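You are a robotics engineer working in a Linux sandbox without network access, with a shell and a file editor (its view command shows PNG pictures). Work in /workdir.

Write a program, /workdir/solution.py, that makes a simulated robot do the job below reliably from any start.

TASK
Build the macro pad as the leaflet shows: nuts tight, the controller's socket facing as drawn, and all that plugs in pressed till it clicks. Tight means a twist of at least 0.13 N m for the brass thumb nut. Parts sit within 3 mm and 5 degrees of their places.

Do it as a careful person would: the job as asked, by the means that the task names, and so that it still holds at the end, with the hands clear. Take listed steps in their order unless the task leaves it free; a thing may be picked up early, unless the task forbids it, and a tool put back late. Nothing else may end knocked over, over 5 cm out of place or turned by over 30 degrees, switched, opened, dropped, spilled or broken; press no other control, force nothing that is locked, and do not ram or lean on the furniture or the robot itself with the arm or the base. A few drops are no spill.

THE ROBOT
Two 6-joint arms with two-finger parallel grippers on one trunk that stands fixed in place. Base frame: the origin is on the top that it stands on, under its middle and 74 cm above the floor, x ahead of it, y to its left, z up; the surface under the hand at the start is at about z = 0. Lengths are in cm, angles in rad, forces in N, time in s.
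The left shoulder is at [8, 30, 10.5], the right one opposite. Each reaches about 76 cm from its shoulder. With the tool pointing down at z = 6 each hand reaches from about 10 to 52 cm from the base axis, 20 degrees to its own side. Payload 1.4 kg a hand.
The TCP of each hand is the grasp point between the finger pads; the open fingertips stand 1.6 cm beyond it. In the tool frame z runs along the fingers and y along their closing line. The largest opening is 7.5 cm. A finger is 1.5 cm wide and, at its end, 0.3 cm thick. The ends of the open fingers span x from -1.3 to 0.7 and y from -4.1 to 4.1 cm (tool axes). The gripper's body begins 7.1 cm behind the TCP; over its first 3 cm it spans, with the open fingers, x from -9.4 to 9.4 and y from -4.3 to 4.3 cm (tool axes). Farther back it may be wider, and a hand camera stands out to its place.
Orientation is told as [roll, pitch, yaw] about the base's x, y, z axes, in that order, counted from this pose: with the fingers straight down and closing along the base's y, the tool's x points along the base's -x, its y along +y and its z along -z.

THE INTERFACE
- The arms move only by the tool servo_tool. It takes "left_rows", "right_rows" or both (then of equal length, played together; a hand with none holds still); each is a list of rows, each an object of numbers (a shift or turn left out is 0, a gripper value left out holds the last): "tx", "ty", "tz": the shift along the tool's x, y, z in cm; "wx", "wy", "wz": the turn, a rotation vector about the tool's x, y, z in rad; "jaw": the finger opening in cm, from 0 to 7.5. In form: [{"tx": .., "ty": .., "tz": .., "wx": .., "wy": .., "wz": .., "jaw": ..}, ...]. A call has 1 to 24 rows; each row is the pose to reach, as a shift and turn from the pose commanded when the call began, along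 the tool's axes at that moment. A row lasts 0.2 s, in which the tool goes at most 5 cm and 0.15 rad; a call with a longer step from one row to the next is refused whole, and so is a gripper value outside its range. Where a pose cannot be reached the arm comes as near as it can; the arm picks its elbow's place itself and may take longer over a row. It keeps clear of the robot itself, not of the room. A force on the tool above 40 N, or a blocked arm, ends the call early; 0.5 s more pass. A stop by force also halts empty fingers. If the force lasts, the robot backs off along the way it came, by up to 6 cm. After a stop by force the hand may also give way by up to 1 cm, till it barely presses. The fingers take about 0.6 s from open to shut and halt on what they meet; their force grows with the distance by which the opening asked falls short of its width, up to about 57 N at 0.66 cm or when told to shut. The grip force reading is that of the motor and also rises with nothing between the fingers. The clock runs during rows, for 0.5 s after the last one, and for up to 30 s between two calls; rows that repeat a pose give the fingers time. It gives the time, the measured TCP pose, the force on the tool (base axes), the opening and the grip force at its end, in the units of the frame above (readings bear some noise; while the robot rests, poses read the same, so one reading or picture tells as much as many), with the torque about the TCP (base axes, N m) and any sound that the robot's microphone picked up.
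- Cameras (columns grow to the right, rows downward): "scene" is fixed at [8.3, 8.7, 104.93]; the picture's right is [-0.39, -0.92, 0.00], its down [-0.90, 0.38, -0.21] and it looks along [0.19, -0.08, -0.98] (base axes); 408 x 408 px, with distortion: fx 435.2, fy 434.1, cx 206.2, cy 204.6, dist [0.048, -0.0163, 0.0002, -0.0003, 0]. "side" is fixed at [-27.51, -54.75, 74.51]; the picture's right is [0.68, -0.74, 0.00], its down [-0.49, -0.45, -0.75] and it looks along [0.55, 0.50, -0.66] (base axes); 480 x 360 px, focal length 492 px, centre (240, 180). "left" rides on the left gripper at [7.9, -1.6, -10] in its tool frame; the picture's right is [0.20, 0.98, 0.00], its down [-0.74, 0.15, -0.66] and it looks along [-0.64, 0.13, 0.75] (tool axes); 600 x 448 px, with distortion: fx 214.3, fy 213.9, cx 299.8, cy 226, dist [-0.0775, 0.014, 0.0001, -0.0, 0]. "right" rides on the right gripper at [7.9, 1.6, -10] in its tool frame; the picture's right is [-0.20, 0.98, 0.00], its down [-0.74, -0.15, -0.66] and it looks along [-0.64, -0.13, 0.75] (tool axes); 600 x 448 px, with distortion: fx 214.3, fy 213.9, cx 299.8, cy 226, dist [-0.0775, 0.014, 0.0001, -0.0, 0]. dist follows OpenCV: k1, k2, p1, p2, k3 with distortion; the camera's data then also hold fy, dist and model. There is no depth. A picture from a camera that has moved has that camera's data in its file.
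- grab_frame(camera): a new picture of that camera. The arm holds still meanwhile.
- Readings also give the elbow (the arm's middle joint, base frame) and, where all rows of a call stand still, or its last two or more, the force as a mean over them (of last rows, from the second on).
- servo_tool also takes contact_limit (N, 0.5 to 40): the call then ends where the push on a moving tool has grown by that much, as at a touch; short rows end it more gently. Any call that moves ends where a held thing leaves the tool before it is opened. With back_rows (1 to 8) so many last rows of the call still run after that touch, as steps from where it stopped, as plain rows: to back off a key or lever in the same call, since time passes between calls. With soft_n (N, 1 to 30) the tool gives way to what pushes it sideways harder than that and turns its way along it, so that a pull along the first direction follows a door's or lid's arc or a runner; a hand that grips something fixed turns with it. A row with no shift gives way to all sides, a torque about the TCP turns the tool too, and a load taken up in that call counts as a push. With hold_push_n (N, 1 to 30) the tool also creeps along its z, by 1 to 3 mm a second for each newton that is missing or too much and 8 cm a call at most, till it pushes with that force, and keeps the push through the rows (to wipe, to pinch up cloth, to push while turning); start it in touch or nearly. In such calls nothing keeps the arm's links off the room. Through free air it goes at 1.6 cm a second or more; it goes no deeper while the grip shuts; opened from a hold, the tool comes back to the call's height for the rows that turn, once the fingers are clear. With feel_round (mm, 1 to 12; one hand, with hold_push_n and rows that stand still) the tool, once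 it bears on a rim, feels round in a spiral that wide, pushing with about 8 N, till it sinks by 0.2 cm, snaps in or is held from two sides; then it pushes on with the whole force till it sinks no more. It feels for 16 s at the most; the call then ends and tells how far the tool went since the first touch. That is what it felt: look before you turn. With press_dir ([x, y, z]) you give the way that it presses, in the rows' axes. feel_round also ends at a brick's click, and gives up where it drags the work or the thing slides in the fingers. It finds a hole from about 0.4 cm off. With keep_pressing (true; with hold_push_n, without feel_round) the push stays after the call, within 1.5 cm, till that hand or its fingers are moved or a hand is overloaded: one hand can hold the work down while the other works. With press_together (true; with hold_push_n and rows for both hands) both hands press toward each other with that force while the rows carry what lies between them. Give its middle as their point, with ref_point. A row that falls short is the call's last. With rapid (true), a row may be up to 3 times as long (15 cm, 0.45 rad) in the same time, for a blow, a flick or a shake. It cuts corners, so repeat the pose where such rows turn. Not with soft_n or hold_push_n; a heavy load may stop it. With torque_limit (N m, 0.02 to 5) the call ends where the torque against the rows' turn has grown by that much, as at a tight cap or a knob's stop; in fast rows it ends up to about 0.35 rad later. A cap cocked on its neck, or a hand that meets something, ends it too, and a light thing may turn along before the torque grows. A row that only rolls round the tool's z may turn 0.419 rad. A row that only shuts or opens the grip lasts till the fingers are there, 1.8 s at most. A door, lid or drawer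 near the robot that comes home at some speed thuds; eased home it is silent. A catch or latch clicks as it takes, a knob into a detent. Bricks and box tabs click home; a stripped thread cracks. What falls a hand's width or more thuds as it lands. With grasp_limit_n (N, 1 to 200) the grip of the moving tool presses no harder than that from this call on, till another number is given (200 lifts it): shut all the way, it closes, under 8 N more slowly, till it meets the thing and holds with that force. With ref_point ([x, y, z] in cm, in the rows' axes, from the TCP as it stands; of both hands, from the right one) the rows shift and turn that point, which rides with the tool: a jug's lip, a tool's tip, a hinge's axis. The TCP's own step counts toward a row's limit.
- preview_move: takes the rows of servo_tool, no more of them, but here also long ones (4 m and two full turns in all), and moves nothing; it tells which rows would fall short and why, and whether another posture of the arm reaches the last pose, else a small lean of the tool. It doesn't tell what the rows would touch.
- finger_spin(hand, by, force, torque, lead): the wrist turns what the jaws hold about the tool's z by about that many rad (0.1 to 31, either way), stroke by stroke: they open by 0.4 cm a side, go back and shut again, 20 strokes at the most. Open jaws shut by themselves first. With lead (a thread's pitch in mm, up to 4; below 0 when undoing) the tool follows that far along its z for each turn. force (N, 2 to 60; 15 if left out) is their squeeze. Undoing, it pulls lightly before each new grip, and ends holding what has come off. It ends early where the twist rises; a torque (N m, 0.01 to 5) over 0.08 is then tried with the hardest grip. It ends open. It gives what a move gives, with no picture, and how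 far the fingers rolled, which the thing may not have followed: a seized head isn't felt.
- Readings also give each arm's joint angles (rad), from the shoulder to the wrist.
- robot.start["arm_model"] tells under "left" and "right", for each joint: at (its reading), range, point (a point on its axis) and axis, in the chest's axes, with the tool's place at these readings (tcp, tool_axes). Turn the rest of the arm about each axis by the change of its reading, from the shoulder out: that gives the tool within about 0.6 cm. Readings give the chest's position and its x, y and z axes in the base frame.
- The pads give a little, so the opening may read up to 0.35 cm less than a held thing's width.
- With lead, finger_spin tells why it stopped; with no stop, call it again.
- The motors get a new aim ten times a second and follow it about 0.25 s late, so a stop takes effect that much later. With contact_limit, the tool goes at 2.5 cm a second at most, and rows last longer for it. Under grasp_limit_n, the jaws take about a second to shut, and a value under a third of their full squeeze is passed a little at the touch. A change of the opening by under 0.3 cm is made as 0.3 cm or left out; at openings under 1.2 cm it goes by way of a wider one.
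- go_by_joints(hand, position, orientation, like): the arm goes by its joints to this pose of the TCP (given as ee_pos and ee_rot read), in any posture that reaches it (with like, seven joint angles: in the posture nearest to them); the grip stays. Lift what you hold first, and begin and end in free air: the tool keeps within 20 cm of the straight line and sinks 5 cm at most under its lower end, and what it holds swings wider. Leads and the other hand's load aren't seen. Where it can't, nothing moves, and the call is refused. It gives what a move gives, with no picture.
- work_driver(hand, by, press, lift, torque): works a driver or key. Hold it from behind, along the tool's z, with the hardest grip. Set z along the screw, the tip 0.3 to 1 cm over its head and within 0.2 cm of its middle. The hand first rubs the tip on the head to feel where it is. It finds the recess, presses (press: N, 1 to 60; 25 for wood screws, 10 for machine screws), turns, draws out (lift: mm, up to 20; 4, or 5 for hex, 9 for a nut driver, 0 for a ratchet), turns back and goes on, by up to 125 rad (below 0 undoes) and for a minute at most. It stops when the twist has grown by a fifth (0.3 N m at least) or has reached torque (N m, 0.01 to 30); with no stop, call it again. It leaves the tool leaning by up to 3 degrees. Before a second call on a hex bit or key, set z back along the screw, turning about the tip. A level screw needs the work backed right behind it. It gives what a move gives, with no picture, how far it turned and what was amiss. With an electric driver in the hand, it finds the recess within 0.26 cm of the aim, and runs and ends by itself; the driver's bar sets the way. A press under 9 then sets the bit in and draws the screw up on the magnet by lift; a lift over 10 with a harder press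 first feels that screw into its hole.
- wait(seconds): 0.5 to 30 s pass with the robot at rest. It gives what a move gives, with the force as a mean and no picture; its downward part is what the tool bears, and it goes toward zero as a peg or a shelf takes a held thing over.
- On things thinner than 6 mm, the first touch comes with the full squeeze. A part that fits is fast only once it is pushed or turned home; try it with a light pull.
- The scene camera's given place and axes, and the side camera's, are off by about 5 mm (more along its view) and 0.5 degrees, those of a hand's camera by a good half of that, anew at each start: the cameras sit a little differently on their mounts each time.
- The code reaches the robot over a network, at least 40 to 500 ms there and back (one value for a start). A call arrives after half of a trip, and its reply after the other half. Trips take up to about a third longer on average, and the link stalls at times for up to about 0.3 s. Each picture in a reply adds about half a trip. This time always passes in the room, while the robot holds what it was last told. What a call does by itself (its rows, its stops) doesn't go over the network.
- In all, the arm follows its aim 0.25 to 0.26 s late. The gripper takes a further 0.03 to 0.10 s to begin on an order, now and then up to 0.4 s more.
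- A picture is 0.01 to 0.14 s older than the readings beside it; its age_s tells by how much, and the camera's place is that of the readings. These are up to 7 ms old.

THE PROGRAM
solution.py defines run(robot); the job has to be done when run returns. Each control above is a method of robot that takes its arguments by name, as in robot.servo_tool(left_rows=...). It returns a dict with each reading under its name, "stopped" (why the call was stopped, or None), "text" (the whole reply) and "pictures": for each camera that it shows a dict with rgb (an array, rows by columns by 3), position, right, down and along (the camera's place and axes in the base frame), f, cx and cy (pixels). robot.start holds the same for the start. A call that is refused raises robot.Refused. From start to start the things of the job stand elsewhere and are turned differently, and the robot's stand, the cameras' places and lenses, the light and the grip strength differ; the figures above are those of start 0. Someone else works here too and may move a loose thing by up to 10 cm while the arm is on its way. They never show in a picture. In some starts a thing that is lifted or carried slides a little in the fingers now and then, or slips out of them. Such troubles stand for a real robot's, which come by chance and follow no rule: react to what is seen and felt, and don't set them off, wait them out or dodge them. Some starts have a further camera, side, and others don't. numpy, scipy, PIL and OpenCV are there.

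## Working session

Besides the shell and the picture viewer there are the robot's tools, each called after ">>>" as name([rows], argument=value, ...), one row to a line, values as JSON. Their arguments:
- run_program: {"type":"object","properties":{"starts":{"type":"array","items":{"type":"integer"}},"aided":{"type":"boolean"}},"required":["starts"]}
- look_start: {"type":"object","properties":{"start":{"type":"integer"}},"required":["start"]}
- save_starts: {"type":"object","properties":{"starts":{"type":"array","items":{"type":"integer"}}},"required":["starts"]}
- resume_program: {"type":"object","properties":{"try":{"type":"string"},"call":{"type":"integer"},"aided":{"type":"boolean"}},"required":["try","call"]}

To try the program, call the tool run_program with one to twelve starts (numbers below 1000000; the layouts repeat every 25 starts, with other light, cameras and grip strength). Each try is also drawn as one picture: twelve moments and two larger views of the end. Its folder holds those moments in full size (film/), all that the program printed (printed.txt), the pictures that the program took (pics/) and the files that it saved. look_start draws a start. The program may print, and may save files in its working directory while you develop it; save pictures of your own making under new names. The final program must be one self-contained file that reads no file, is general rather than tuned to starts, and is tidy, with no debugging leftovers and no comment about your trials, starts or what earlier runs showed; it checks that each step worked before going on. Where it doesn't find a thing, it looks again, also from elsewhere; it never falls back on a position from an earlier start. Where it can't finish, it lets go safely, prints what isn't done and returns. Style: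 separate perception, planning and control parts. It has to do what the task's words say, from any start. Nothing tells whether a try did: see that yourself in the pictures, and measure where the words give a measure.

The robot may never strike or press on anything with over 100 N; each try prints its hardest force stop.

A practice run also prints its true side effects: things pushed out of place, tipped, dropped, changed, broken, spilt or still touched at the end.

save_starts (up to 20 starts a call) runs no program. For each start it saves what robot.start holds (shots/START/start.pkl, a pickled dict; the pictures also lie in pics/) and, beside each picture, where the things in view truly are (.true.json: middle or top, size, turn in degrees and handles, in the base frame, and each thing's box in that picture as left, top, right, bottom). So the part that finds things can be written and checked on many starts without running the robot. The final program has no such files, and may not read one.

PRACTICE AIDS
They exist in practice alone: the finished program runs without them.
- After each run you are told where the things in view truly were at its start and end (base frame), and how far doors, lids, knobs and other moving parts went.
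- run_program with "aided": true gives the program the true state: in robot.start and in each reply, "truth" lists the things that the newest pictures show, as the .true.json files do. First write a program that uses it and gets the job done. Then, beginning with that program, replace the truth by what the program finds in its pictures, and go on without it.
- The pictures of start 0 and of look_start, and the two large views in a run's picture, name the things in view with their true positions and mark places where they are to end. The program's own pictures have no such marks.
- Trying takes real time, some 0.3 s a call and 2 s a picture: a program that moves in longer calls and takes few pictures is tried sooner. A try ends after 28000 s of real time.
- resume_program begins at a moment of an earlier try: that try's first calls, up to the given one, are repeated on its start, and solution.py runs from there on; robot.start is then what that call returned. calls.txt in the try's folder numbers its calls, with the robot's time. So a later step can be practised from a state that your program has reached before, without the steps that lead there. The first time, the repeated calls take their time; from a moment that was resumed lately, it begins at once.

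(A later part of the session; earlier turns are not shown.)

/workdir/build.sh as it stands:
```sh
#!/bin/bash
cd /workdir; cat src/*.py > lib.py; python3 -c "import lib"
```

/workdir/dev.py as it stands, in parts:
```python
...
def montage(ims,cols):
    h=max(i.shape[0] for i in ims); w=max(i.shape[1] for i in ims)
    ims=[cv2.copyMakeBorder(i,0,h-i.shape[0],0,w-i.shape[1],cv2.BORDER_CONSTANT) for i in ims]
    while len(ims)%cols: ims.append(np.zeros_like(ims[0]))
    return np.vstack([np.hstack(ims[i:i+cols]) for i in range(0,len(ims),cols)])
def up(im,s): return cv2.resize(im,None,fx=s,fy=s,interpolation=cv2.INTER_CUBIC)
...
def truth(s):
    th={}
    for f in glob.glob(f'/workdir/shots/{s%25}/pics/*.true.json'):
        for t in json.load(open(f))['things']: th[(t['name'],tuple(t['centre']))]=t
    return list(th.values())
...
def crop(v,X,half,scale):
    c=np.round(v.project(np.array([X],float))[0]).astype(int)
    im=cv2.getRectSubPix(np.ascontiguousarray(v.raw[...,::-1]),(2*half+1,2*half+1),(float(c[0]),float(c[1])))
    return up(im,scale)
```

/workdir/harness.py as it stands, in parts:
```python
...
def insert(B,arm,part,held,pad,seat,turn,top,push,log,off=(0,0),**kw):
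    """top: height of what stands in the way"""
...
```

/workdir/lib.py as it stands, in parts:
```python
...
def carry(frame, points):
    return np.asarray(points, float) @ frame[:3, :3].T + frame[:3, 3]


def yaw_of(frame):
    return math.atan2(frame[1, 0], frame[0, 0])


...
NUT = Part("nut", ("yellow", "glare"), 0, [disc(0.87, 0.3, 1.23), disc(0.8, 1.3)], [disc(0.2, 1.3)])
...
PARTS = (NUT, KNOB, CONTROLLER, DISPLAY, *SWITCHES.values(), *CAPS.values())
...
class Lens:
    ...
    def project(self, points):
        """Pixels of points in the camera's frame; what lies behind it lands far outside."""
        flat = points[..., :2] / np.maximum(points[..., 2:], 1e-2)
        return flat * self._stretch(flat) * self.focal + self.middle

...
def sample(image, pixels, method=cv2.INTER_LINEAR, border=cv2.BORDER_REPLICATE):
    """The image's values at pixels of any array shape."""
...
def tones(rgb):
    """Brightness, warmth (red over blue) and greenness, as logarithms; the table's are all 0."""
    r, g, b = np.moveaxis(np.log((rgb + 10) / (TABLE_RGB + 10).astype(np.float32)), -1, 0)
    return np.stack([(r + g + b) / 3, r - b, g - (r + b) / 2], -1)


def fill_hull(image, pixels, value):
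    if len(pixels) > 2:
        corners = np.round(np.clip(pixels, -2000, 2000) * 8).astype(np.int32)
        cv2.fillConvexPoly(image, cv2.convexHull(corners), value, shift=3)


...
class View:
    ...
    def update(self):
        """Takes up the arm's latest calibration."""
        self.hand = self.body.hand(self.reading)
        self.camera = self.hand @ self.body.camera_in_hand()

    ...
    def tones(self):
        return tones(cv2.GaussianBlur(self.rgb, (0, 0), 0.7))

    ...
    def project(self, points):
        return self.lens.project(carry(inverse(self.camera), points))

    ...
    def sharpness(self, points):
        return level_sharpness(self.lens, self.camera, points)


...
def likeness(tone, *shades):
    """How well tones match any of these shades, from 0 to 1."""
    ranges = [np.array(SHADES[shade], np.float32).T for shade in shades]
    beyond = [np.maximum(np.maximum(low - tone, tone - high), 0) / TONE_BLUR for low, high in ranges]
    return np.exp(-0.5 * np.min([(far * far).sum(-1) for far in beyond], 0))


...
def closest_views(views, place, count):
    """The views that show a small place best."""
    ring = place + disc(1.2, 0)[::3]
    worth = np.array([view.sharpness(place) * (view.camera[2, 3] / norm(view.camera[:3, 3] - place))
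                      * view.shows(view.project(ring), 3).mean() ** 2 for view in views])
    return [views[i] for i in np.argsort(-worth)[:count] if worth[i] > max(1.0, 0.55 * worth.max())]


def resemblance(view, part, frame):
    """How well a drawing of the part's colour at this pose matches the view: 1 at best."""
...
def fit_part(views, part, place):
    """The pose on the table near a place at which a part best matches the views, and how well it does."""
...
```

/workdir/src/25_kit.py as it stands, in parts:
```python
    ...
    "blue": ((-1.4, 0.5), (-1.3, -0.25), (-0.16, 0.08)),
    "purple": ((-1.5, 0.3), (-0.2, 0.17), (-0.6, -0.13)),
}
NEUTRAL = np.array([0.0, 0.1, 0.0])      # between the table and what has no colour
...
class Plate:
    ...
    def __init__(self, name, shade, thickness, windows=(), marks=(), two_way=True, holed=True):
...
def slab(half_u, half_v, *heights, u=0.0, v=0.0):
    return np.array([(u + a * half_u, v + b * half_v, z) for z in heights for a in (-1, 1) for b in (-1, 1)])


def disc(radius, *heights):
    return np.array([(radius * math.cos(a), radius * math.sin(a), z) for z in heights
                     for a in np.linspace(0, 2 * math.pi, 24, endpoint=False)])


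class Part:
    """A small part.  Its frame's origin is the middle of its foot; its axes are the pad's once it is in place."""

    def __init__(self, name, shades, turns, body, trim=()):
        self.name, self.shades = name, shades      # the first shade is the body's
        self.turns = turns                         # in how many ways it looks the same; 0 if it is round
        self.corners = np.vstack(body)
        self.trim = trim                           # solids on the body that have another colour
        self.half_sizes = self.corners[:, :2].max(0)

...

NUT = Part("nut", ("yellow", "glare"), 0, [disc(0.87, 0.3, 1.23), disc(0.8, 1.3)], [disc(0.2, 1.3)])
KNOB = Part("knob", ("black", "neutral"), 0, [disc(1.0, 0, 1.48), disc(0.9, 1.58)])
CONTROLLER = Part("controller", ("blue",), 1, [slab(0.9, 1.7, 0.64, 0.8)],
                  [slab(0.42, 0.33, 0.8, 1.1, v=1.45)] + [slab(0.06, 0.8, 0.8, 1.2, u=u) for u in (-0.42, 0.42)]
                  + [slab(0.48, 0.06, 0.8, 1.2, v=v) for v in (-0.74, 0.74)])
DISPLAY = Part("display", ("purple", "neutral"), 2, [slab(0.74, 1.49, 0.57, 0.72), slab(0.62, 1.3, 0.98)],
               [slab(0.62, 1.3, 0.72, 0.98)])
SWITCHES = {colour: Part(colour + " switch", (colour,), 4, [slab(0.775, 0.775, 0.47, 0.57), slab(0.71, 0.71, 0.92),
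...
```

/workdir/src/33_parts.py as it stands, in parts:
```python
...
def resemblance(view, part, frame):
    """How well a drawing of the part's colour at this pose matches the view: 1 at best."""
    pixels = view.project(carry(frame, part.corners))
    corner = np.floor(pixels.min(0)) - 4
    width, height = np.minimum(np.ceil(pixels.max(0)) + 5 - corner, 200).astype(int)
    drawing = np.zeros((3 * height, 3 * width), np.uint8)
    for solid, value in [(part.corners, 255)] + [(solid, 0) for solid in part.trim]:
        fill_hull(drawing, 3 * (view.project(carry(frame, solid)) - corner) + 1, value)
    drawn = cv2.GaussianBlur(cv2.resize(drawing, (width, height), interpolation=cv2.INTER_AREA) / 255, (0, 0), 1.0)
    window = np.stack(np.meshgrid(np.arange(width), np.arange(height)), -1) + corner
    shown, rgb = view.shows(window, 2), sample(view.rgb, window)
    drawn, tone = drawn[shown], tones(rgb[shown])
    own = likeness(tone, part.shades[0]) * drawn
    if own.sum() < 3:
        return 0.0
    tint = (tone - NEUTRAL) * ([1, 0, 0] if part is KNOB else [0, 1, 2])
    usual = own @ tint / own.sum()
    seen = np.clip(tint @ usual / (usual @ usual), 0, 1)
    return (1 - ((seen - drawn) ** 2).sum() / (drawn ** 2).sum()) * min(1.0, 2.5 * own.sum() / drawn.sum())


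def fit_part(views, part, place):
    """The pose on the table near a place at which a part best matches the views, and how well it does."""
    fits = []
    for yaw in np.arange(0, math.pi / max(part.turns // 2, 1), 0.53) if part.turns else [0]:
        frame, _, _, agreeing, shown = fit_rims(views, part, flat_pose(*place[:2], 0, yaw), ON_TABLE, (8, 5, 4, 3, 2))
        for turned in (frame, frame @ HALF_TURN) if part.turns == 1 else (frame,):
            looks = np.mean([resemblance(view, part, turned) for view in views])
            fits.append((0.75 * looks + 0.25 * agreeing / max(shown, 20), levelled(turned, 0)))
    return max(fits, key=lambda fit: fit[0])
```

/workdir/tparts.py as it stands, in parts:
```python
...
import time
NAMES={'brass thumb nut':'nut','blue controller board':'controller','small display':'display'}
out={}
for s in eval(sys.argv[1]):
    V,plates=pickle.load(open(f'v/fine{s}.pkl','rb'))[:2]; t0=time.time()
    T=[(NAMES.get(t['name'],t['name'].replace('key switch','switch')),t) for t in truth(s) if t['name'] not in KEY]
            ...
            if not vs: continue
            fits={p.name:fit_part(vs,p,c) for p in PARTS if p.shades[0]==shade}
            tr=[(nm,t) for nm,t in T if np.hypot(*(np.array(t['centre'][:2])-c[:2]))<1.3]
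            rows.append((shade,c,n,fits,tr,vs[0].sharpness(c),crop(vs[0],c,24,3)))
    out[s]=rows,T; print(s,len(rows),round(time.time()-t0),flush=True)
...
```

```bash
cd /workdir; cat > tpa.py <<'EOF'
import sys; sys.path.insert(0,'/workdir')
from lib import *
from dev import *
np.set_printoptions(suppress=True,linewidth=220,precision=2)
D={}
for t in 'ab': D.update(pickle.load(open(f'tmp/parts{t}.pkl','rb')))
for p in PARTS:
    line=[]
    for s in sorted(D):
        rows,T=D[s]
        c=[]
        for shade,pl,n,fits,tr,sh,im in rows:
            if p.name in fits:
                sc=fits[p.name][0]; oth=max([f[0] for k,f in fits.items() if k!=p.name],default=0)
                c.append((sc,oth,any(nm==p.name for nm,t in tr),sh,pl))
        c.sort(key=lambda r:-r[0])
        known=any(nm==p.name for nm,t in T)
        if known:
            tr=[r for r in c if r[2]]; fa=[r for r in c if not r[2]]
            line.append(f"{s}:"+','.join(f"{r[0]:.2f}({r[1]:.2f})" for r in tr[:2 if p is NUT else 1])+"|"+(f"{fa[0][0]:.2f}({fa[0][1]:.2f})" if fa else ''))
        else:
            line.append(f"{s}?"+'|'.join(f"{r[0]:.2f}({r[1]:.2f})" for r in c[:2]))
    print(p.name,' '.join(line))
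EOF
python tpa.py | sed 's/0\././g'
```

```text
nut 0:.88(.71),.84(.69)|.78(.85) 1:.92(.75),.85(.66)|.74(.93) 2:.91(.72),.43(.30)|.77(.98) 3:.89(.68),.86(.72)|.76(.97) 4:.93(.72),.85(.78)|.75(.97) 5:.90(.74),.38(.30)|.75(.97) 6:.93(.70),.90(.71)|.74(.97) 7:.79(.73),.65(.55)|.69(.82) 8:.89(.72),.87(.73)|.77(.92) 9:.94(.71),.74(.56)|.69(.78) 10:.92(.75),.34(.26)|.77(.93) 11:.91(.78),.69(.50)|.77(.91) 12:.89(.67),.81(.67)|.85(.93) 13:.88(.70),.84(.71)|.76(.87) 14:.94(.80),.93(.72)|.77(.94)
knob 0?.69(.00)|.65(.00) 1?.96(.00)|.67(.00) 2?.78(.00)|.41(.00) 3?.69(.00)|.58(.00) 4?.84(.00)|.58(.00) 5?.91(.00)|.55(.00) 6?.99(.00)|.55(.00) 7?.75(.00)|.43(.00) 8?.92(.00)|.50(.00) 9?.58(.00)|.50(.00) 10?.74(.00)|.49(.00) 11?.92(.00)|.38(.00) 12?.96(.00)|.45(.00) 13?.85(.00)|.37(.00) 14?.89(.00)|.72(.00)
controller 0:.87(.40)|.45(.90) 1:.58(.44)|.49(.73) 2:.74(.41)|.52(.87) 3:.29(.14)|.48(.82) 4:.80(.51)|.49(.89) 5:.82(.64)|.53(.92) 6:.49(.39)|.56(.92) 7:.47(.27)|.53(.68) 8:.32(.22)|.50(.87) 9:.59(.41)|.54(.90) 10?.49(.87)|.37(.94) 11:.73(.48)|.55(.92) 12:.53(.31)|.48(.94) 13:.67(.19)|.51(.85) 14:.61(.54)|.62(.86)
display 0:-.66(.00)| 1:-.60(.00)| 2:-.78(.00)| 3:-1.47(.00)| 4:-.84(.00)|-.47(.00) 5:-1.17(.00)|.11(.00) 6:-1.75(.00)|.07(.00) 7:|.01(.00) 8:-.56(.00)|-.07(.00) 9:-.31(.00)| 10:-.75(.00)| 11:-1.27(.00)|.06(.00) 12:-1.29(.00)|.10(.00) 13:-1.01(.00)| 14:-.45(.00)|
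red switch 0:.91(.64)|.64(.91) 1:.91(.64)|.70(.94) 2:.91(.66)|.70(.98) 3:.89(.74)|.67(.99) 4:.97(.66)|.61(.97) 5:.83(.54)|.69(.95) 6:.95(.67)|.68(.97) 7:.87(.65)|.66(.93) 8:.95(.65)|.70(.94) 9:.97(.64)|.68(.94) 10:.98(.68)|.74(.96) 11:.95(.63)|.63(.97) 12:.97(.67)|.72(.97) 13:.88(.72)|.52(.71) 14:.89(.67)|.61(.88)
yellow switch 0:.85(.78)|.71(.88) 1:.93(.74)|.77(.94) 2:.98(.77)|.72(.91) 3:.97(.76)|.78(.97) 4:.97(.75)|.78(.85) 5:.97(.75)|.74(.90) 6:.88(.66)|.72(.97) 7:.82(.69)|.73(.79) 8:.94(.70)|.73(.87) 9:.78(.69)|.73(.88) 10:.93(.77)|.78(.92) 11:.91(.77)|.70(.91) 12?.94(.77)|.73(.93) 13:.87(.76)|.71(.84) 14:.94(.77)|.78(.94)
green switch 0:.87(.62)|.65(.94) 1:.81(.70)|.69(.92) 2:.88(.73)|.69(.90) 3:.95(.74)|.67(.95) 4:.94(.67)|.74(.95) 5:.96(.71)|.72(.96) 6:.82(.62)|.63(.92) 7:.82(.67)|.67(.84) 8:.95(.76)|.69(.91) 9:.94(.70)|.68(.95) 10:.97(.73)|.77(.95) 11:.91(.71)|.73(.97) 12:.87(.59)|.73(.94) 13:.89(.70)|.66(.92) 14:.94(.72)|.67(.96)
blue switch 0:.90(.68)|.55(.88) 1:.73(.60)|.58(.82) 2:.82(.69)|.58(.87) 3:.87(.71)|.54(.82) 4:.89(.75)|.56(.85) 5:.83(.68)|.58(.92) 6:.89(.73)|.60(.92) 7:.87(.68)|.55(.68) 8:.87(.72)|.35(.29) 9:.77(.65)|.58(.90) 10:.87(.64)|.55(.94) 11:.84(.72)|.61(.92) 12:.83(.69)|.59(.94) 13:.85(.70)|.35(.14) 14:.91(.74)|.65(.86)
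red keycap 0:.91(.64)|.64(.91) 1:.94(.70)|.64(.91) 2:.98(.70)|.66(.91) 3:.99(.67)|.74(.89) 4:.97(.61)|.66(.97) 5:.95(.69)|.54(.83) 6:.97(.68)|.67(.95) 7:.93(.66)|.65(.87) 8:.94(.70)|.65(.95) 9:.94(.68)|.64(.97) 10:.96(.74)|.68(.98) 11:.97(.63)|.63(.95) 12:.97(.72)|.67(.97) 13:.71(.52)|.72(.88) 14:.88(.61)|.67(.89)
yellow keycap 0:.85(.76)|.69(.84) 1:.94(.77)|.62(.93) 2:.95(.70)|.68(.91) 3:.97(.78)|.67(.97) 4?.69(.97)|.68(.93) 5:.98(.70)|.69(.97) 6:.97(.74)|.70(.90) 7:.80(.69)|.69(.79) 8:.92(.77)|.66(.89) 9:.88(.73)|.62(.94) 10:.92(.78)|.71(.92) 11:.91(.63)|.78(.91) 12:.93(.85)|.69(.94) 13:.88(.65)|.71(.87) 14:-.19(-.16)|.80(.94)
green keycap 0?.94(.65)|.62(.87) 1?.92(.69)|.70(.81) 2?.90(.69)|.73(.88) 3?.95(.67)|.74(.95) 4:.95(.74)|.67(.94) 5?.96(.72)|.71(.96) 6?.92(.63)|.62(.82) 7?.84(.67)|.67(.82) 8?.91(.69)|.76(.95) 9?.95(.68)|.70(.94) 10:.95(.77)|.73(.97) 11?.97(.73)|.71(.91) 12:.94(.73)|.59(.87) 13?.92(.66)|.70(.89) 14?.96(.67)|.72(.94)
blue keycap 0?.88(.55)|.68(.90) 1?.82(.58)|.60(.73) 2?.87(.58)|.69(.82) 3?.82(.54)|.71(.87) 4?.85(.56)|.75(.89) 5?.92(.58)|.68(.83) 6?.92(.60)|.73(.89) 7?.68(.55)|.68(.87) 8?.72(.87)|.29(.35) 9?.90(.58)|.65(.77) 10?.94(.55)|.64(.87) 11?.92(.61)|.72(.84) 12?.94(.59)|.69(.83) 13?.70(.85)|.19(.67) 14?.86(.65)|.74(.91)
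```

```bash
cd /workdir; cat > tpb.py <<'EOF'
import sys; sys.path.insert(0,'/workdir')
from lib import *
from dev import *
ims=[]
for name in ('display','controller','nut'):
  for s in range(15):
    V,plates=pickle.load(open(f'v/fine{s}.pkl','rb'))[:2]
    N={'nut':'brass thumb nut','controller':'blue controller board','display':'small display'}[name]
    ts=[t for t in truth(s) if t['name']==N]
    if name=='nut' and s not in (2,5,7,9,10,11): continue
    for t in ts:
        c=np.array(t['centre'],float); vs=closest_views(V,c,3)
        im=crop(vs[0],c,18,4) if vs else np.zeros((148,148,3),np.uint8)
        cv2.putText(im,f"{s} {vs[0].sharpness(c):.0f}" if vs else str(s),(2,12),0,.45,(0,0,255),1); ims.append(im)
cv2.imwrite('v/a.png',montage(ims,9))
EOF
python tpb.py
```

```text
(no output)
```

View /workdir/v/a.png

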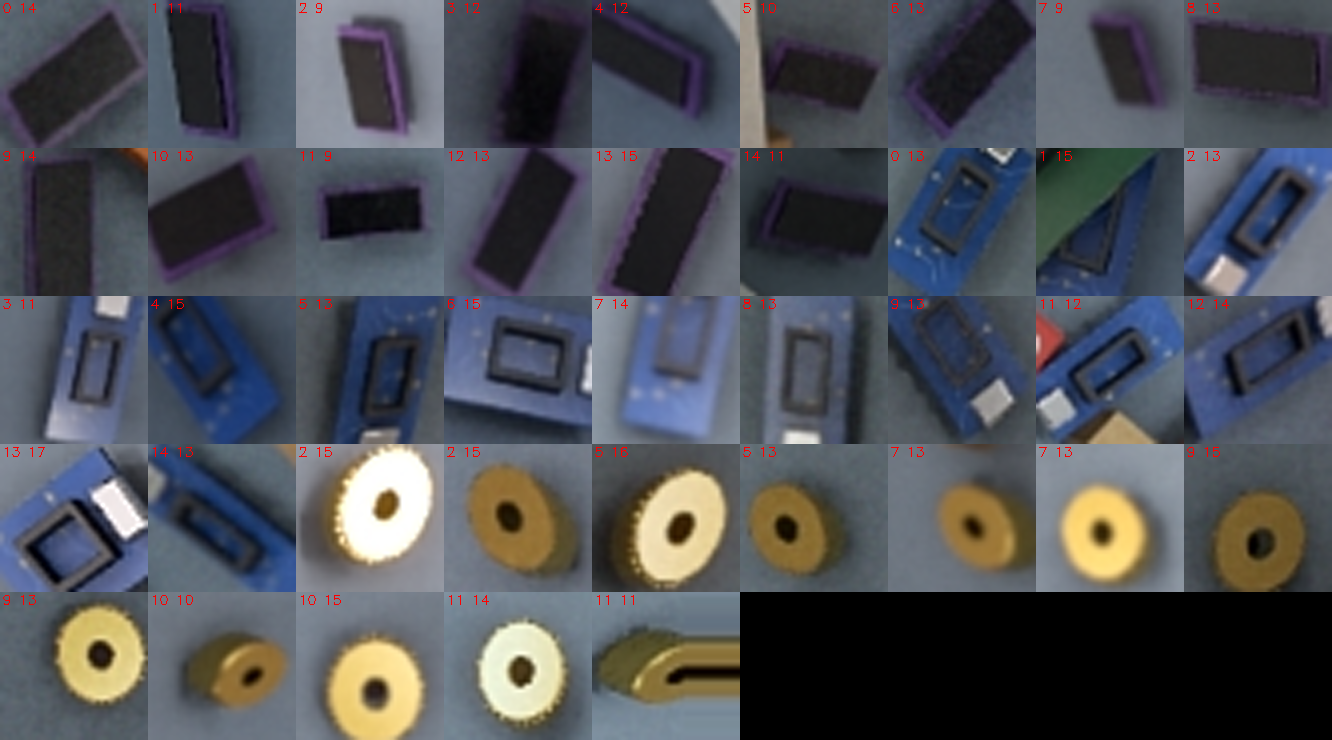

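```bash
cd /workdir; python - <<'EOF'
import re
s=open('src/25_kit.py').read()
s=s.replace('''    "purple": ((-1.5, 0.3), (-0.2, 0.17), (-0.6, -0.13)),
''','''    "sheen": ((-1.4, 0.9), (-1.3, -0.17), (-0.16, 0.06)),
    "purple": ((-1.5, 0.3), (-0.2, 0.17), (-0.6, -0.13)),
''')
s=s.replace('''    def __init__(self, name, shades, turns, body, trim=()):
        self.name, self.shades = name, shades      # the first shade is the body's
''','''    def __init__(self, name, shades, turns, body, trim=(), share=0.4):
        self.name, self.shades = name, shades      # its own shade, then others that it shows
        self.share = share                         # the least part of it that has its own shade
''')
s=s.replace('''[disc(0.87, 0.3, 1.23), disc(0.8, 1.3)], [disc(0.2, 1.3)])''','''[disc(0.87, 0.3, 1.23), disc(0.8, 1.3)], [disc(0.2, 1.3)], 0.05)''')
s=s.replace('''[disc(1.0, 0, 1.48), disc(0.9, 1.58)])''','''[disc(1.0, 0, 1.48), disc(0.9, 1.58)], share=0.2)''')
s=s.replace('''Part("controller", ("blue",), 1,''','''Part("controller", ("blue", "sheen"), 1,''')
s=s.replace('''for v in (-0.74, 0.74)])''','''for v in (-0.74, 0.74)], 0.1)''')
s=s.replace('''slab(0.62, 1.3, 0.98)],
               [slab(0.62, 1.3, 0.72, 0.98)])''','''slab(0.62, 1.3, 0.98)], share=0.12)''')
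open('src/25_kit.py','w').write(s)
s=open('src/33_parts.py').read()
s=s.replace('''    if own.sum() < 3:
        return 0.0
''','''    if own.sum() < 1:
        return 0.0
''')
s=s.replace('''    return (1 - ((seen - drawn) ** 2).sum() / (drawn ** 2).sum()) * min(1.0, 2.5 * own.sum() / drawn.sum())''','''    for shade in part.shades[1:]:
        seen = np.maximum(seen, likeness(tone, shade))
    return (1 - ((seen - drawn) ** 2).sum() / (drawn ** 2).sum()) * min(1.0, own.sum() / drawn.sum() / part.share)''')
open('src/33_parts.py','w').write(s)
s=open('tparts.py').read()
s=s.replace("if p.shades[0]==shade}","if p.shades[0]==shade or (p is DISPLAY and shade=='black')}").replace(",crop(vs[0],c,24,3)",",None")
open('tparts.py','w').write(s)
EOF
./build.sh; (python tparts.py "range(0,8)" a >/dev/null & python tparts.py "range(8,15)" b >/dev/null; wait); python tpa.py | sed 's/0\././g' | head -4
```

```text
nut 0:.88(.71),.84(.69)|.78(.85) 1:.92(.75),.85(.66)|.74(.93) 2:.91(.72),.79(.30)|.77(.98) 3:.89(.68),.86(.72)|.76(.97) 4:.93(.72),.85(.78)|.75(.97) 5:.90(.74),.85(.30)|.75(.97) 6:.93(.70),.90(.71)|.74(.97) 7:.79(.73),.78(.55)|.69(.80) 8:.89(.72),.87(.73)|.77(.92) 9:.94(.71),.74(.56)|.69(.78) 10:.92(.75),.45(.26)|.77(.93) 11:.91(.78),.89(.50)|.77(.91) 12:.89(.67),.81(.67)|.85(.93) 13:.88(.70),.84(.71)|.76(.87) 14:.94(.80),.93(.72)|.77(.94)
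knob 0?.80(.12)|.62(.07) 1?.87(.07)|.61(.13) 2?.90(.14)|.46(.87) 3?.88(.18)|.58(.86) 4?.81(.09)|.49(.74) 5?.91(.19)|.43(.13) 6?.99(.14)|.55(.80) 7?.75(.17)|.48(.85) 8?.92(.13)|.48(-.96) 9?.93(.19)|.44(.40) 10?.95(.18)|.48(.93) 11?.94(.08)|.26(.18) 12?.96(.14)|.49(.84) 13?.86(.14)|.39(.86) 14?.89(.17)|.71(.86)
controller 0:.78(.40)|.44(.90) 1:.53(.44)|.50(.82) 2:.53(.41)|.48(.87) 3:.30(.14)|.48(.87) 4:.64(.51)|.48(.89) 5:.64(.64)|.49(.83) 6:.49(.39)|.53(.92) 7:.43(.27)|.48(.68) 8:.46(.22)|.47(.87) 9:.68(.41)|.50(.77) 10?.47(.87)|.23(.94) 11:.53(.48)|.50(.92) 12:.61(.31)|.44(.94) 13:.58(.19)|.49(.85) 14:.32(.54)|.50(.91)
display 0:.82(.00)|.21(.07) 1:.81(.00)|.14(.22) 2:.87(.46)|.18(.20) 3:.86(.00)|.18(.88) 4:.74(.49)|.22(.25) 5:.34(.00)|.45(.00) 6:.81(.00)|.47(.54) 7:.85(.48)|.85(.00) 8:.86(.00)|.28(.05) 9:.87(.00)|.40(.44) 10:.93(.48)|.94(.22) 11:.86(.00)|.18(.26) 12:.84(.49)|.32(.25) 13:.86(.39)|.26(.31) 14:.86(.00)|.17(.89)
```

```bash
cd /workdir; cat > tpc.py <<'EOF'
import sys; sys.path.insert(0,'/workdir')
from lib import *
from dev import *
ims=[]
def vis(view,part,frame):
    pixels = view.project(carry(frame, part.corners))
    corner = np.floor(pixels.min(0)) - 4
    width, height = np.minimum(np.ceil(pixels.max(0)) + 5 - corner, 200).astype(int)
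    drawing = np.zeros((3 * height, 3 * width), np.uint8)
    for solid, value in [(part.corners, 255)] + [(solid, 0) for solid in part.trim]:
        fill_hull(drawing, 3 * (view.project(carry(frame, solid)) - corner) + 1, value)
    window = np.stack(np.meshgrid(np.arange(width), np.arange(height)), -1) + corner
    rgb=sample(view.rgb,window); lk=likeness(tones(rgb),*part.shades)
    a=up(np.clip(rgb[...,::-1]*1.3,0,255).astype(np.uint8),3); e=cv2.Canny(drawing,50,100)>0; a[e]=(0,255,255)
    b=cv2.cvtColor(up((lk*255).astype(np.uint8),3),cv2.COLOR_GRAY2BGR); b[e]=(0,0,255)
    o=np.vstack([a,b]); k=300/o.shape[0]; return cv2.resize(o,None,fx=k,fy=k)[:,:190]
for s,N,part in eval(sys.argv[1]):
    V,plates=pickle.load(open(f'v/fine{s}.pkl','rb'))[:2]
    for t in [t for t in truth(s) if N in t['name']][-1:]:
        c=np.array(t['centre'],float); vs=closest_views(V,c,3)
        sc,f=fit_part(vs,part,c); print(s,part.name,round(sc,2),[round(resemblance(v,part,f),2) for v in vs],f[:2,3]-c[:2],round(np.degrees(yaw_of(f))),t['yaw'],t['tilt'],c)
        ims+=[vis(v,part,f) for v in vs[:2]]
cv2.imwrite('v/a.png',montage(ims,7))
EOF
python tpc.py "[(3,'controller',CONTROLLER),(14,'controller',CONTROLLER),(7,'controller',CONTROLLER),(6,'controller',CONTROLLER),(11,'controller',CONTROLLER),(5,'display',DISPLAY),(10,'nut',NUT)]"
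```

```text
3 controller 0.6 [np.float64(0.59), np.float64(0.63), np.float64(0.62)] [-0.43860174  0.15810336] 152 152.0 0 [15.4 11.7  0.6]
14 controller 0.32 [np.float64(0.29), np.float64(0.01)] [0.02948645 0.28464745] -169 -168.0 0 [45.8 -1.1  0.6]
7 controller 0.43 [np.float64(0.5), np.float64(0.59), np.float64(0.1)] [-0.26749063  0.28802622] 81 81.0 0 [  2.8 -12.7   0.6]
6 controller 0.47 [np.float64(0.55), np.float64(0.4), np.float64(0.4)] [-0.11044711 -0.03619067] -7 -7.0 0 [ 5.6 13.1  0.6]
11 controller 0.53 [np.float64(0.54), np.float64(0.41)] [-0.21378738 -0.09019256] 167 167.0 0 [ 35.1 -18.4   0.6]
5 display 0.35 [np.float64(0.3), np.float64(0.22), np.float64(0.17)] [ 0.05980863 -0.09038059] 63 -118.0 0 [ 44.3 -34.7   0.5]
10 nut 0.44 [np.float64(0.83), np.float64(0.34), np.float64(0.09)] [0.28362671 0.01058687] 5 -62.0 0 [ 3.6 -9.4  0.7]
```

View /workdir/v/a.png

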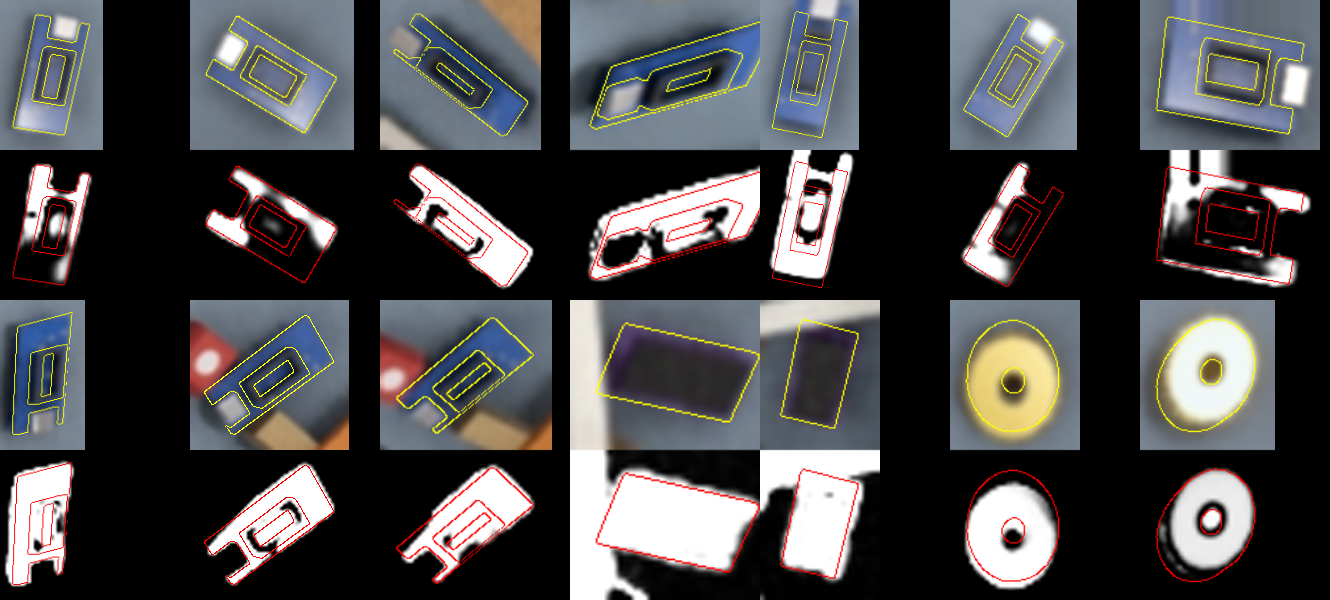

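```bash
cd /workdir; python - <<'EOF'
s=open('src/33_parts.py').read()
s=s.replace("seen = np.maximum(seen, likeness(tone, shade))","seen = np.maximum(seen, drawn * likeness(tone, shade))")
s=s.replace("looks = np.mean([resemblance(view, part, turned) for view in views])","looks = np.mean(sorted(resemblance(view, part, turned) for view in views)[-2:])")
open('src/33_parts.py','w').write(s)
EOF
./build.sh; (python tparts.py "range(0,8)" a >/dev/null & python tparts.py "range(8,15)" b >/dev/null; wait); python tpa.py | sed 's/0\././g' | sed -n '1,4p;6p;8p;10p;12p'
```

```text
nut 0:.88(.76),.84(.69)|.79(.86) 1:.92(.75),.85(.66)|.75(.95) 2:.91(.74),.85(.41)|.78(.95) 3:.89(.68),.87(.73)|.77(.97) 4:.93(.72),.85(.79)|.77(.97) 5:.91(.75),.86(.36)|.75(.98) 6:.93(.70),.90(.71)|.80(.97) 7:.87(.74),.86(.75)|.79(.86) 8:.89(.72),.87(.73)|.83(.93) 9:.95(.73),.74(.56)|.73(.91) 10:.92(.77),.58(.37)|.78(.95) 11:.91(.78),.89(.67)|.77(.91) 12:.90(.67),.84(.73)|.86(.93) 13:.90(.73),.85(.74)|.78(.89) 14:.94(.80),.94(.75)|.78(.95)
knob 0?.85(.12)|.68(.08) 1?.97(.13)|.68(.13) 2?.94(.15)|.48(.06) 3?.88(.18)|.64(-.00) 4?.91(.23)|.66(.03) 5?.98(.22)|.69(.11) 6?.99(.14)|.75(.71) 7?.80(.19)|.62(.03) 8?.93(.14)|.69(.04) 9?.94(.19)|.68(.08) 10?.96(.20)|.73(.00) 11?.95(.12)|.62(.01) 12?.97(.18)|.60(.85) 13?.89(.16)|.68(-.01) 14?.89(.17)|.73(.87)
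controller 0:.89(.42)|.57(.90) 1:.60(.48)|.59(.82) 2:.79(.43)|.56(.89) 3:.43(.18)|.52(.88) 4:.84(.64)|.52(.90) 5:.84(.64)|.55(.92) 6:.66(.52)|.59(.93) 7:.59(.37)|.57(.71) 8:.68(.32)|.52(.87) 9:.80(.46)|.61(.91) 10?.53(.88)|.47(.94) 11:.73(.48)|.60(.85) 12:.66(.31)|.58(.95) 13:.79(.29)|.55(.88) 14:.64(.54)|.58(.93)
display 0:.84(.00)|.39(.20) 1:.84(.27)|.29(.08) 2:.88(.48)|.35(.42) 3:.87(.00)|.18(.88) 4:.88(.64)|.36(.00) 5:.86(.00)|.80(.62) 6:.84(.00)|.71(.75) 7:.87(.48)|.86(.00) 8:.87(.00)|.38(.07) 9:.92(.00)|.71(.64) 10:.95(.58)|.95(.30) 11:.88(.00)|.19(.00) 12:.85(.60)|.57(.38) 13:.87(.50)|.35(.33) 14:.87(.00)|.27(.43)
yellow switch 0:.90(.78)|.76(.88) 1:.95(.75)|.78(.95) 2:.98(.78)|.74(.91) 3:.97(.77)|.78(.97) 4:.97(.77)|.79(.85) 5:.98(.75)|.75(.91) 6:.88(.66)|.75(.97) 7:.91(.73)|.75(.86) 8:.95(.72)|.73(.87) 9:.78(.69)|.75(.91) 10:.95(.78)|.79(.93) 11:.91(.77)|.70(.91) 12?.94(.77)|.75(.93) 13:.89(.78)|.74(.85) 14:.95(.78)|.78(.94)
blue switch 0:.90(.70)|.57(.90) 1:.73(.60)|.58(.82) 2:.82(.69)|.60(.89) 3:.88(.74)|.54(.82) 4:.90(.76)|.56(.87) 5:.87(.69)|.60(.92) 6:.89(.75)|.62(.93) 7:.87(.68)|.56(.71) 8:.87(.72)|.35(.29) 9:.78(.66)|.61(.91) 10:.88(.66)|.61(.94) 11:.85(.76)|.62(.93) 12:.84(.71)|.60(.95) 13:.88(.72)|.35(.20) 14:.93(.75)|.65(.86)
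yellow keycap 0:.86(.79)|.69(.84) 1:.95(.78)|.64(.95) 2:.95(.78)|.68(.91) 3:.97(.78)|.69(.97) 4?.71(.97)|.68(.93) 5:.98(.71)|.71(.98) 6:.97(.80)|.70(.90) 7:.86(.79)|.70(.86) 8:.93(.83)|.71(.95) 9:.91(.75)|.64(.95) 10:.93(.79)|.72(.92) 11:.94(.72)|.78(.91) 12:.93(.86)|.69(.94) 13:.91(.76)|.74(.89) 14:-.06(-.07)|.80(.94)
blue keycap 0?.90(.57)|.70(.90) 1?.82(.59)|.60(.73) 2?.89(.60)|.69(.82) 3?.82(.54)|.74(.88) 4?.87(.56)|.76(.90) 5?.92(.60)|.69(.87) 6?.93(.62)|.75(.89) 7?.71(.57)|.68(.87) 8?.72(.87)|.32(.68) 9?.91(.61)|.66(.78) 10?.94(.61)|.66(.88) 11?.93(.62)|.76(.85) 12?.95(.60)|.71(.84) 13?.72(.88)|.29(.79) 14?.86(.65)|.75(.93)
```

```bash
cd /workdir; cut -c1-170 runs/011_start12/log.txt | sed -n '1,45p'; echo; cat runs/016_start12/solution.py | tail -32; cut -c1-200 runs/016_start12/log.txt | head -24
```

```text
top frame [38.98  4.88  1.49] yaw 86.1 lean [-0.02  0.  ] 7
switch plate [25.81  5.53  1.5 ] yaw -92.7 lean [-0.02 -0.35] 6
circuit board [ 20.69 -40.94   0.11] yaw -15.2 lean [0.07 0.13] 12
spacer [ 39.75 -41.52   1.4 ] yaw 90.2 lean [-0.06 -0.13] 9
cork sheet [ 37.88 -17.91   1.4 ] yaw 86.2 lean [0.15 0.14] 9
base [ 23.34 -21.21   0.83] yaw 85.9 lean [0.08 0.11] 12
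===== cork sheet
right 0.8999999999999999 [0.   0.   0.96] yaw 180.0 lean [0. 0.]
seen 142 146 [ 37.7  -17.79   1.39] yaw 86.4 lean [ 0.04 -0.06]
mark [ 37.89 -17.88   1.4 ] yaw 86.2 lean [0.12 0.14]
down stopped=None w=6.81 gf=0.2 F=[-0.9, 0.0, 1.6] t=71.9 [-0.13 -0.12 -0.33  0.01 -0.   -0.  ] 0.7901724125779164
grip stopped=None w=5.55 gf=14.3 F=[0.5, -0.3, -0.4] t=73.5 [-0.24  0.06 -0.08 -0.   -0.   -0.  ]
lifted stopped=None w=5.55 gf=13.6 F=[-0.4, -0.2, -0.7] t=74.9
in hand 96 99 [ 0.01  0.11 -0.   -0.16 -0.1   0.08]
pad 43 43 [ 23.37 -21.18   0.82] yaw 85.9 lean [0.12 0.08]
mark [ 23.34 -21.17   0.83] yaw 85.9 lean [0.1 0.1]
hover [ 0.04 -0.05  3.   -0.19  0.12  0.14]
placed 0.4259011256990738 stopped=None w=5.55 gf=14.1 F=[0.1, -0.3, 0.4] t=82.6 [ 0.01 -0.09  0.61  0.02 -0.29  0.1 ]
in hand 92 99 [-0.   -0.01  0.01  0.52  0.06  0.  ]
result 129 132 [ 0.04  0.13  0.1  -0.37  0.31  0.18]
===== circuit board
right 1.6571074768405227 [2.4  0.   1.45] yaw 180.0 lean [0. 0.]
seen 113 113 [ 20.65 -40.81   0.14] yaw -15.5 lean [-0.34 -0.  ]
mark [ 20.68 -40.87   0.12] yaw -15.4 lean [0.08 0.08]
down stopped=None w=6.85 gf=0.1 F=[-0.7, 0.2, 0.2] t=92.1 [ 0.11  0.04 -0.02  0.   -0.    0.  ] 0.010480868795989418
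touch stopped=None w=6.85 gf=0.0 F=[0.2, 0.3, 2.5] t=93.3 [ 0.09  0.04  0.01  0.   -0.    0.  ] [ 0.01  0.01  0.01  0.01 -0.   -0.    0.    0.  ]
grip stopped=None w=5.51 gf=10.0 F=[0.3, -0.9, 3.2] t=95.1 [ 0.05  0.08 -0.02  0.    0.   -0.  ]
lifted stopped=None w=5.55 gf=10.5 F=[-0.1, -0.1, -0.8] t=96.7
in hand 80 83 [ 0.29  0.11 -0.02 -0.45 -0.57  0.39]
pad 43 43 [ 23.35 -21.09   1.03] yaw 86.0 lean [-0.   -0.09]
mark [ 23.3  -21.08   1.04] yaw 85.9 lean [-0.02 -0.04]
hover [-0.04 -0.02  2.88 -0.07  0.11 -0.02]
placed 0.1 stopped=None w=5.55 gf=10.2 F=[-1.1, -0.4, 0.3] t=105.0 [ 0.17 -0.08  0.11 -0.07 -0.18  0.1 ]
in hand 80 84 [ 0.02  0.01 -0.   -0.2  -0.12  0.05]
result 108 115 [ 0.02  0.04  0.1  -0.15  0.26  0.09]
===== spacer
right 0.8999999999999999 [0.   0.   0.96] yaw 180.0 lean [0. 0.]
seen 219 223 [ 39.57 -41.64   1.44] yaw 90.0 lean [0.01 0.24]
mark [ 39.73 -41.49   1.4 ] yaw 90.0 lean [-0.14 -0.16]
down stopped=None w=6.85 gf=0.0 F=[0.8, 0.6, 0.4] t=113.3 [-0.03 -0.   -0.11  0.   -0.   -0.01] 0.8248377375874931
grip stopped=None w=5.55 gf=12.4 F=[-0.1, -0.2, -0.7] t=114.9 [ 0.02  0.04 -0.02 -0.   -0.   -0.  ]
lifted stopped=None w=5.55 gf=12.4 F=[-1.3, 0.6, -0.6] t=116.5
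in hand 168 193 [ 0.08  0.09  0.04 -0.14 -0.09  0.05]
pad 48 48 [ 23.38 -21.04   1.17] yaw 86.1 lean [ 0.04 -0.08]
mark [ 23.28 -21.08   1.2 ] yaw 86.0 lean [-0.01 -0.02]

import sys; sys.path.insert(0,'/workdir')
from harness import *
def run(robot):
    B,pad,held=restore(robot,'/workdir/runs/014_start12/s.pkl'); rekey(B.scene); arm=B.right
    def where(): return carry(inverse(pad),carry(arm.hand,[0,0,FINGERTIP])), round(arm.body.joints(arm.reading)[5],2)
    def log(s): P(s,where(),txt(arm),arm.reply['right_torque'],[t[1:3] for t in true_of(arm.reply,'nut','base') if t[1][0]<40],round(time.time()-t0))
    t0=time.time(); robot.grab_frame(camera='right')
    arm.play([{}]*3,hold_push_n=4); log('push')
    c=carry(pad,[POST_U,0,0]); bearing=math.atan2(c[1]+30,c[0]-6)
    def at(yaw,tip): return tool_pose([c[0],c[1],tip+FINGERTIP],yaw)
    def rows(hands,jaws): return [dict(zip(ROW_KEYS,twist_of(inverse(arm.reading)@arm.body.reading_for(h)).tolist()),**({} if j is None else {'jaw':j})) for h,j in zip(hands,jaws)]
    tip=where()[0][2]; y=hand_yaw(arm.hand)
    arm.play(rows([at(a,tip) for a in np.linspace(y,bearing-1.6,14)[1:]],[None]*13),hold_push_n=4); log('first')
    arm.set_jaw(3.2); log('open')
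    for k in range(12):
        y=hand_yaw(arm.hand); n=math.ceil((bearing+1.5-y)/.38)
        # rotation vectors wrap at pi: keep each call under that
        arm.play(rows([at(a,2.65) for a in np.linspace(y,bearing+1.5,n+1)[1:]],[3.2]*n),rapid=True); log('back')
        y=hand_yaw(arm.hand)
        hs=[at(bearing+1.5,2.65)]*3+[at(a,2.62) for a in np.linspace(bearing+1.5,bearing-1.55,10)[1:]]
        arm.play(rows(hs,[1.55]*len(hs)),rapid=True,torque_limit=.07); log('turn')
        stop=arm.reply['stopped']
        arm.set_jaw(3.2)
        if stop: break
    save(B,'s.pkl',pad,held)
push (array([8.73, 0.16, 2.91]), np.float64(0.0)) stopped=None w=1.66 gf=55.3 F=[0.1, 1.0, 4.8] t=196.4 [] [0.01, 0.12, -0.01] [([23.3, -21.1, 1.6], -94.0), ([23.9, -12.3, 3.2], -44.0)] 10
first (array([8.9 , 0.16, 2.87]), np.float64(1.41)) stopped=None w=1.66 gf=56.1 F=[1.6, -0.3, 3.8] t=199.7 [] [0.1, -0.09, 0.07] [([23.3, -21.1, 1.6], -94.0), ([23.9, -12.3, 3.2], -135.0)] 31
open (array([8.87, 0.13, 2.77]), np.float64(1.41)) stopped=None w=3.18 gf=0.0 F=[0.6, 0.0, 0.7] t=200.7 [] [0.02, 0.06, 0.01] [([23.3, -21.1, 1.6], -94.0), ([23.9, -12.3, 3.2], -135.0)] 35
back (array([ 8.62, -0.3 ,  2.22]), np.float64(-1.32)) stopped=None w=3.18 gf=0.1 F=[1.6, 1.2, 0.1] t=203.1 [] [-0.01, 0.05, -0.03] [([23.3, -21.1, 1.6], -94.0), ([23.9, -12.3, 3.2], -135.0)] 38
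turn (array([8.86, 0.29, 2.29]), np.float64(1.37)) stopped=None w=1.7 gf=7.9 F=[1.3, 1.3, -0.5] t=206.2 [] [0.02, 0.01, 0.02] [([23.2, -21.1, 1.6], -93.0), ([23.7, -12.3, 3.1], 63.0)] 58
back (array([ 8.64, -0.24,  2.95]), np.float64(-1.33)) stopped=None w=3.22 gf=0.0 F=[0.0, -0.4, -0.5] t=209.5 [] [0.01, -0.04, -0.02] [([23.2, -21.1, 1.6], -93.0), ([23.7, -12.3, 3.1], 63.0)] 65
turn (array([9.06, 0.47, 2.87]), np.float64(1.38)) stopped=None w=1.74 gf=12.0 F=[0.3, -0.2, 1.9] t=212.9 [] [-0.01, -0.02, 0.03] [([23.2, -21.1, 1.6], -94.0), ([23.7, -12.3, 3.1], -112.0)] 84
back (array([ 8.56, -0.29,  2.38]), np.float64(-1.32)) stopped=None w=3.22 gf=0.0 F=[0.0, 0.2, 1.3] t=216.1 [] [0.0, 0.0, -0.02] [([23.2, -21.1, 1.6], -94.0), ([23.7, -12.3, 3.1], -110.0)] 91
turn (array([9.03, 0.32, 2.44]), np.float64(1.37)) stopped=None w=1.74 gf=12.2 F=[-0.5, 0.7, -0.8] t=219.6 [] [0.09, 0.07, 0.05] [([23.3, -21.1, 1.6], -94.0), ([24.0, -12.3, 3.1], 79.0)] 113
back (array([ 8.63, -0.36,  3.  ]), np.float64(-1.32)) stopped=None w=3.15 gf=0.1 F=[1.4, 1.8, 0.7] t=222.8 [] [-0.03, 0.04, -0.03] [([23.3, -21.1, 1.6], -95.0), ([24.0, -12.3, 3.0], 79.0)] 120
turn (array([8.96, 0.08, 2.85]), np.float64(1.37)) stopped=None w=1.7 gf=9.5 F=[0.9, 0.3, 2.8] t=226.2 [] [0.04, -0.05, 0.06] [([23.3, -21.1, 1.6], -95.0), ([24.0, -12.3, 3.0], -88.0)] 139
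back (array([ 8.6 , -0.04,  2.32]), np.float64(-1.32)) stopped=None w=3.22 gf=0.1 F=[0.9, 2.1, 1.1] t=229.6 [] [-0.01, 0.07, -0.04] [([23.3, -21.1, 1.6], -95.0), ([24.0, -12.3, 3.0], -88.0)] 147
turn (array([8.89, 0.17, 2.31]), np.float64(1.38)) stopped=None w=1.7 gf=11.1 F=[0.4, 1.2, 0.2] t=232.6 [] [0.02, -0.06, 0.08] [([23.2, -21.0, 1.6], -94.0), ([23.8, -12.3, 3.0], 96.0)] 165
back (array([ 8.82, -0.13,  2.76]), np.float64(-1.33)) stopped=None w=3.22 gf=0.0 F=[1.4, 2.3, 0.3] t=236.0 [] [0.03, 0.05, -0.08] [([23.3, -21.0, 1.6], -94.0), ([23.9, -12.3, 3.0], 97.0)] 173
turn (array([8.9 , 0.14, 2.72]), np.float64(1.37)) stopped=None w=1.74 gf=12.0 F=[1.1, 1.4, 2.4] t=239.0 [] [-0.03, 0.01, 0.09] [([23.3, -21.0, 1.6], -94.0), ([23.9, -12.3, 2.9], -76.0)] 191
back (array([ 8.67, -0.1 ,  2.57]), np.float64(-1.32)) stopped=None w=3.22 gf=0.0 F=[1.8, 1.1, -1.5] t=242.3 [] [0.05, 0.04, -0.06] [([23.3, -21.0, 1.6], -94.0), ([23.9, -12.3, 2.9], -76.0)] 199
turn (array([8.81, 0.18, 2.52]), np.float64(1.37)) stopped=None w=1.7 gf=10.2 F=[-2.0, -0.2, 0.1] t=245.8 [] [0.03, -0.04, 0.07] [([23.2, -21.0, 1.6], -94.0), ([23.9, -12.3, 2.9], 121.0)] 224
back (array([ 8.79, -0.19,  2.85]), np.float64(-1.32)) stopped=None w=3.22 gf=0.0 F=[0.3, -0.2, -0.5] t=248.9 [] [-0.01, 0.01, -0.01] [([23.2, -21.0, 1.6], -94.0), ([23.9, -12.3, 2.9], 121.0)] 232
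turn (array([8.96, 0.19, 2.72]), np.float64(1.36)) stopped=None w=1.7 gf=10.9 F=[0.0, 1.0, 2.6] t=252.0 [] [-0.05, 0.03, 0.06] [([23.3, -21.0, 1.6], -94.0), ([23.9, -12.2, 2.9], -53.0)] 252
back (array([ 8.75, -0.19,  2.51]), np.float64(-1.33)) stopped=None w=3.22 gf=0.1 F=[0.5, 1.1, 0.7] t=255.2 [] [0.0, 0.03, -0.05] [([23.3, -21.0, 1.6], -94.0), ([23.9, -12.2, 2.9], -53.0)] 258
turn (array([9.  , 0.28, 2.51]), np.float64(1.38)) stopped=None w=1.74 gf=12.5 F=[1.8, 1.7, -0.5] t=258.3 [] [-0.05, 0.06, 0.07] [([23.2, -21.0, 1.6], -94.0), ([23.8, -12.2, 2.8], 134.0)] 279
back (array([ 8.67, -0.25,  2.81]), np.float64(-1.33)) stopped=None w=3.22 gf=0.2 F=[-0.6, 0.1, 0.2] t=261.7 [] [0.03, 0.0, -0.01] [([23.2, -21.0, 1.6], -94.0), ([23.8, -12.2, 2.8], 134.0)] 287
turn (array([9.02, 0.27, 2.78]), np.float64(1.37)) stopped=None w=1.7 gf=10.5 F=[1.0, 2.3, 0.6] t=264.7 [] [-0.06, 0.06, 0.02] [([23.2, -21.0, 1.6], -94.0), ([23.8, -12.2, 2.8], -29.0)] 308
back (array([ 8.51, -0.28,  2.55]), np.float64(-1.33)) stopped=None w=3.22 gf=0.0 F=[-0.6, -1.4, -0.3] t=267.9 [] [0.04, 0.0, -0.03] [([23.2, -21.0, 1.6], -94.0), ([23.8, -12.2, 2.8], -29.0)] 315
```

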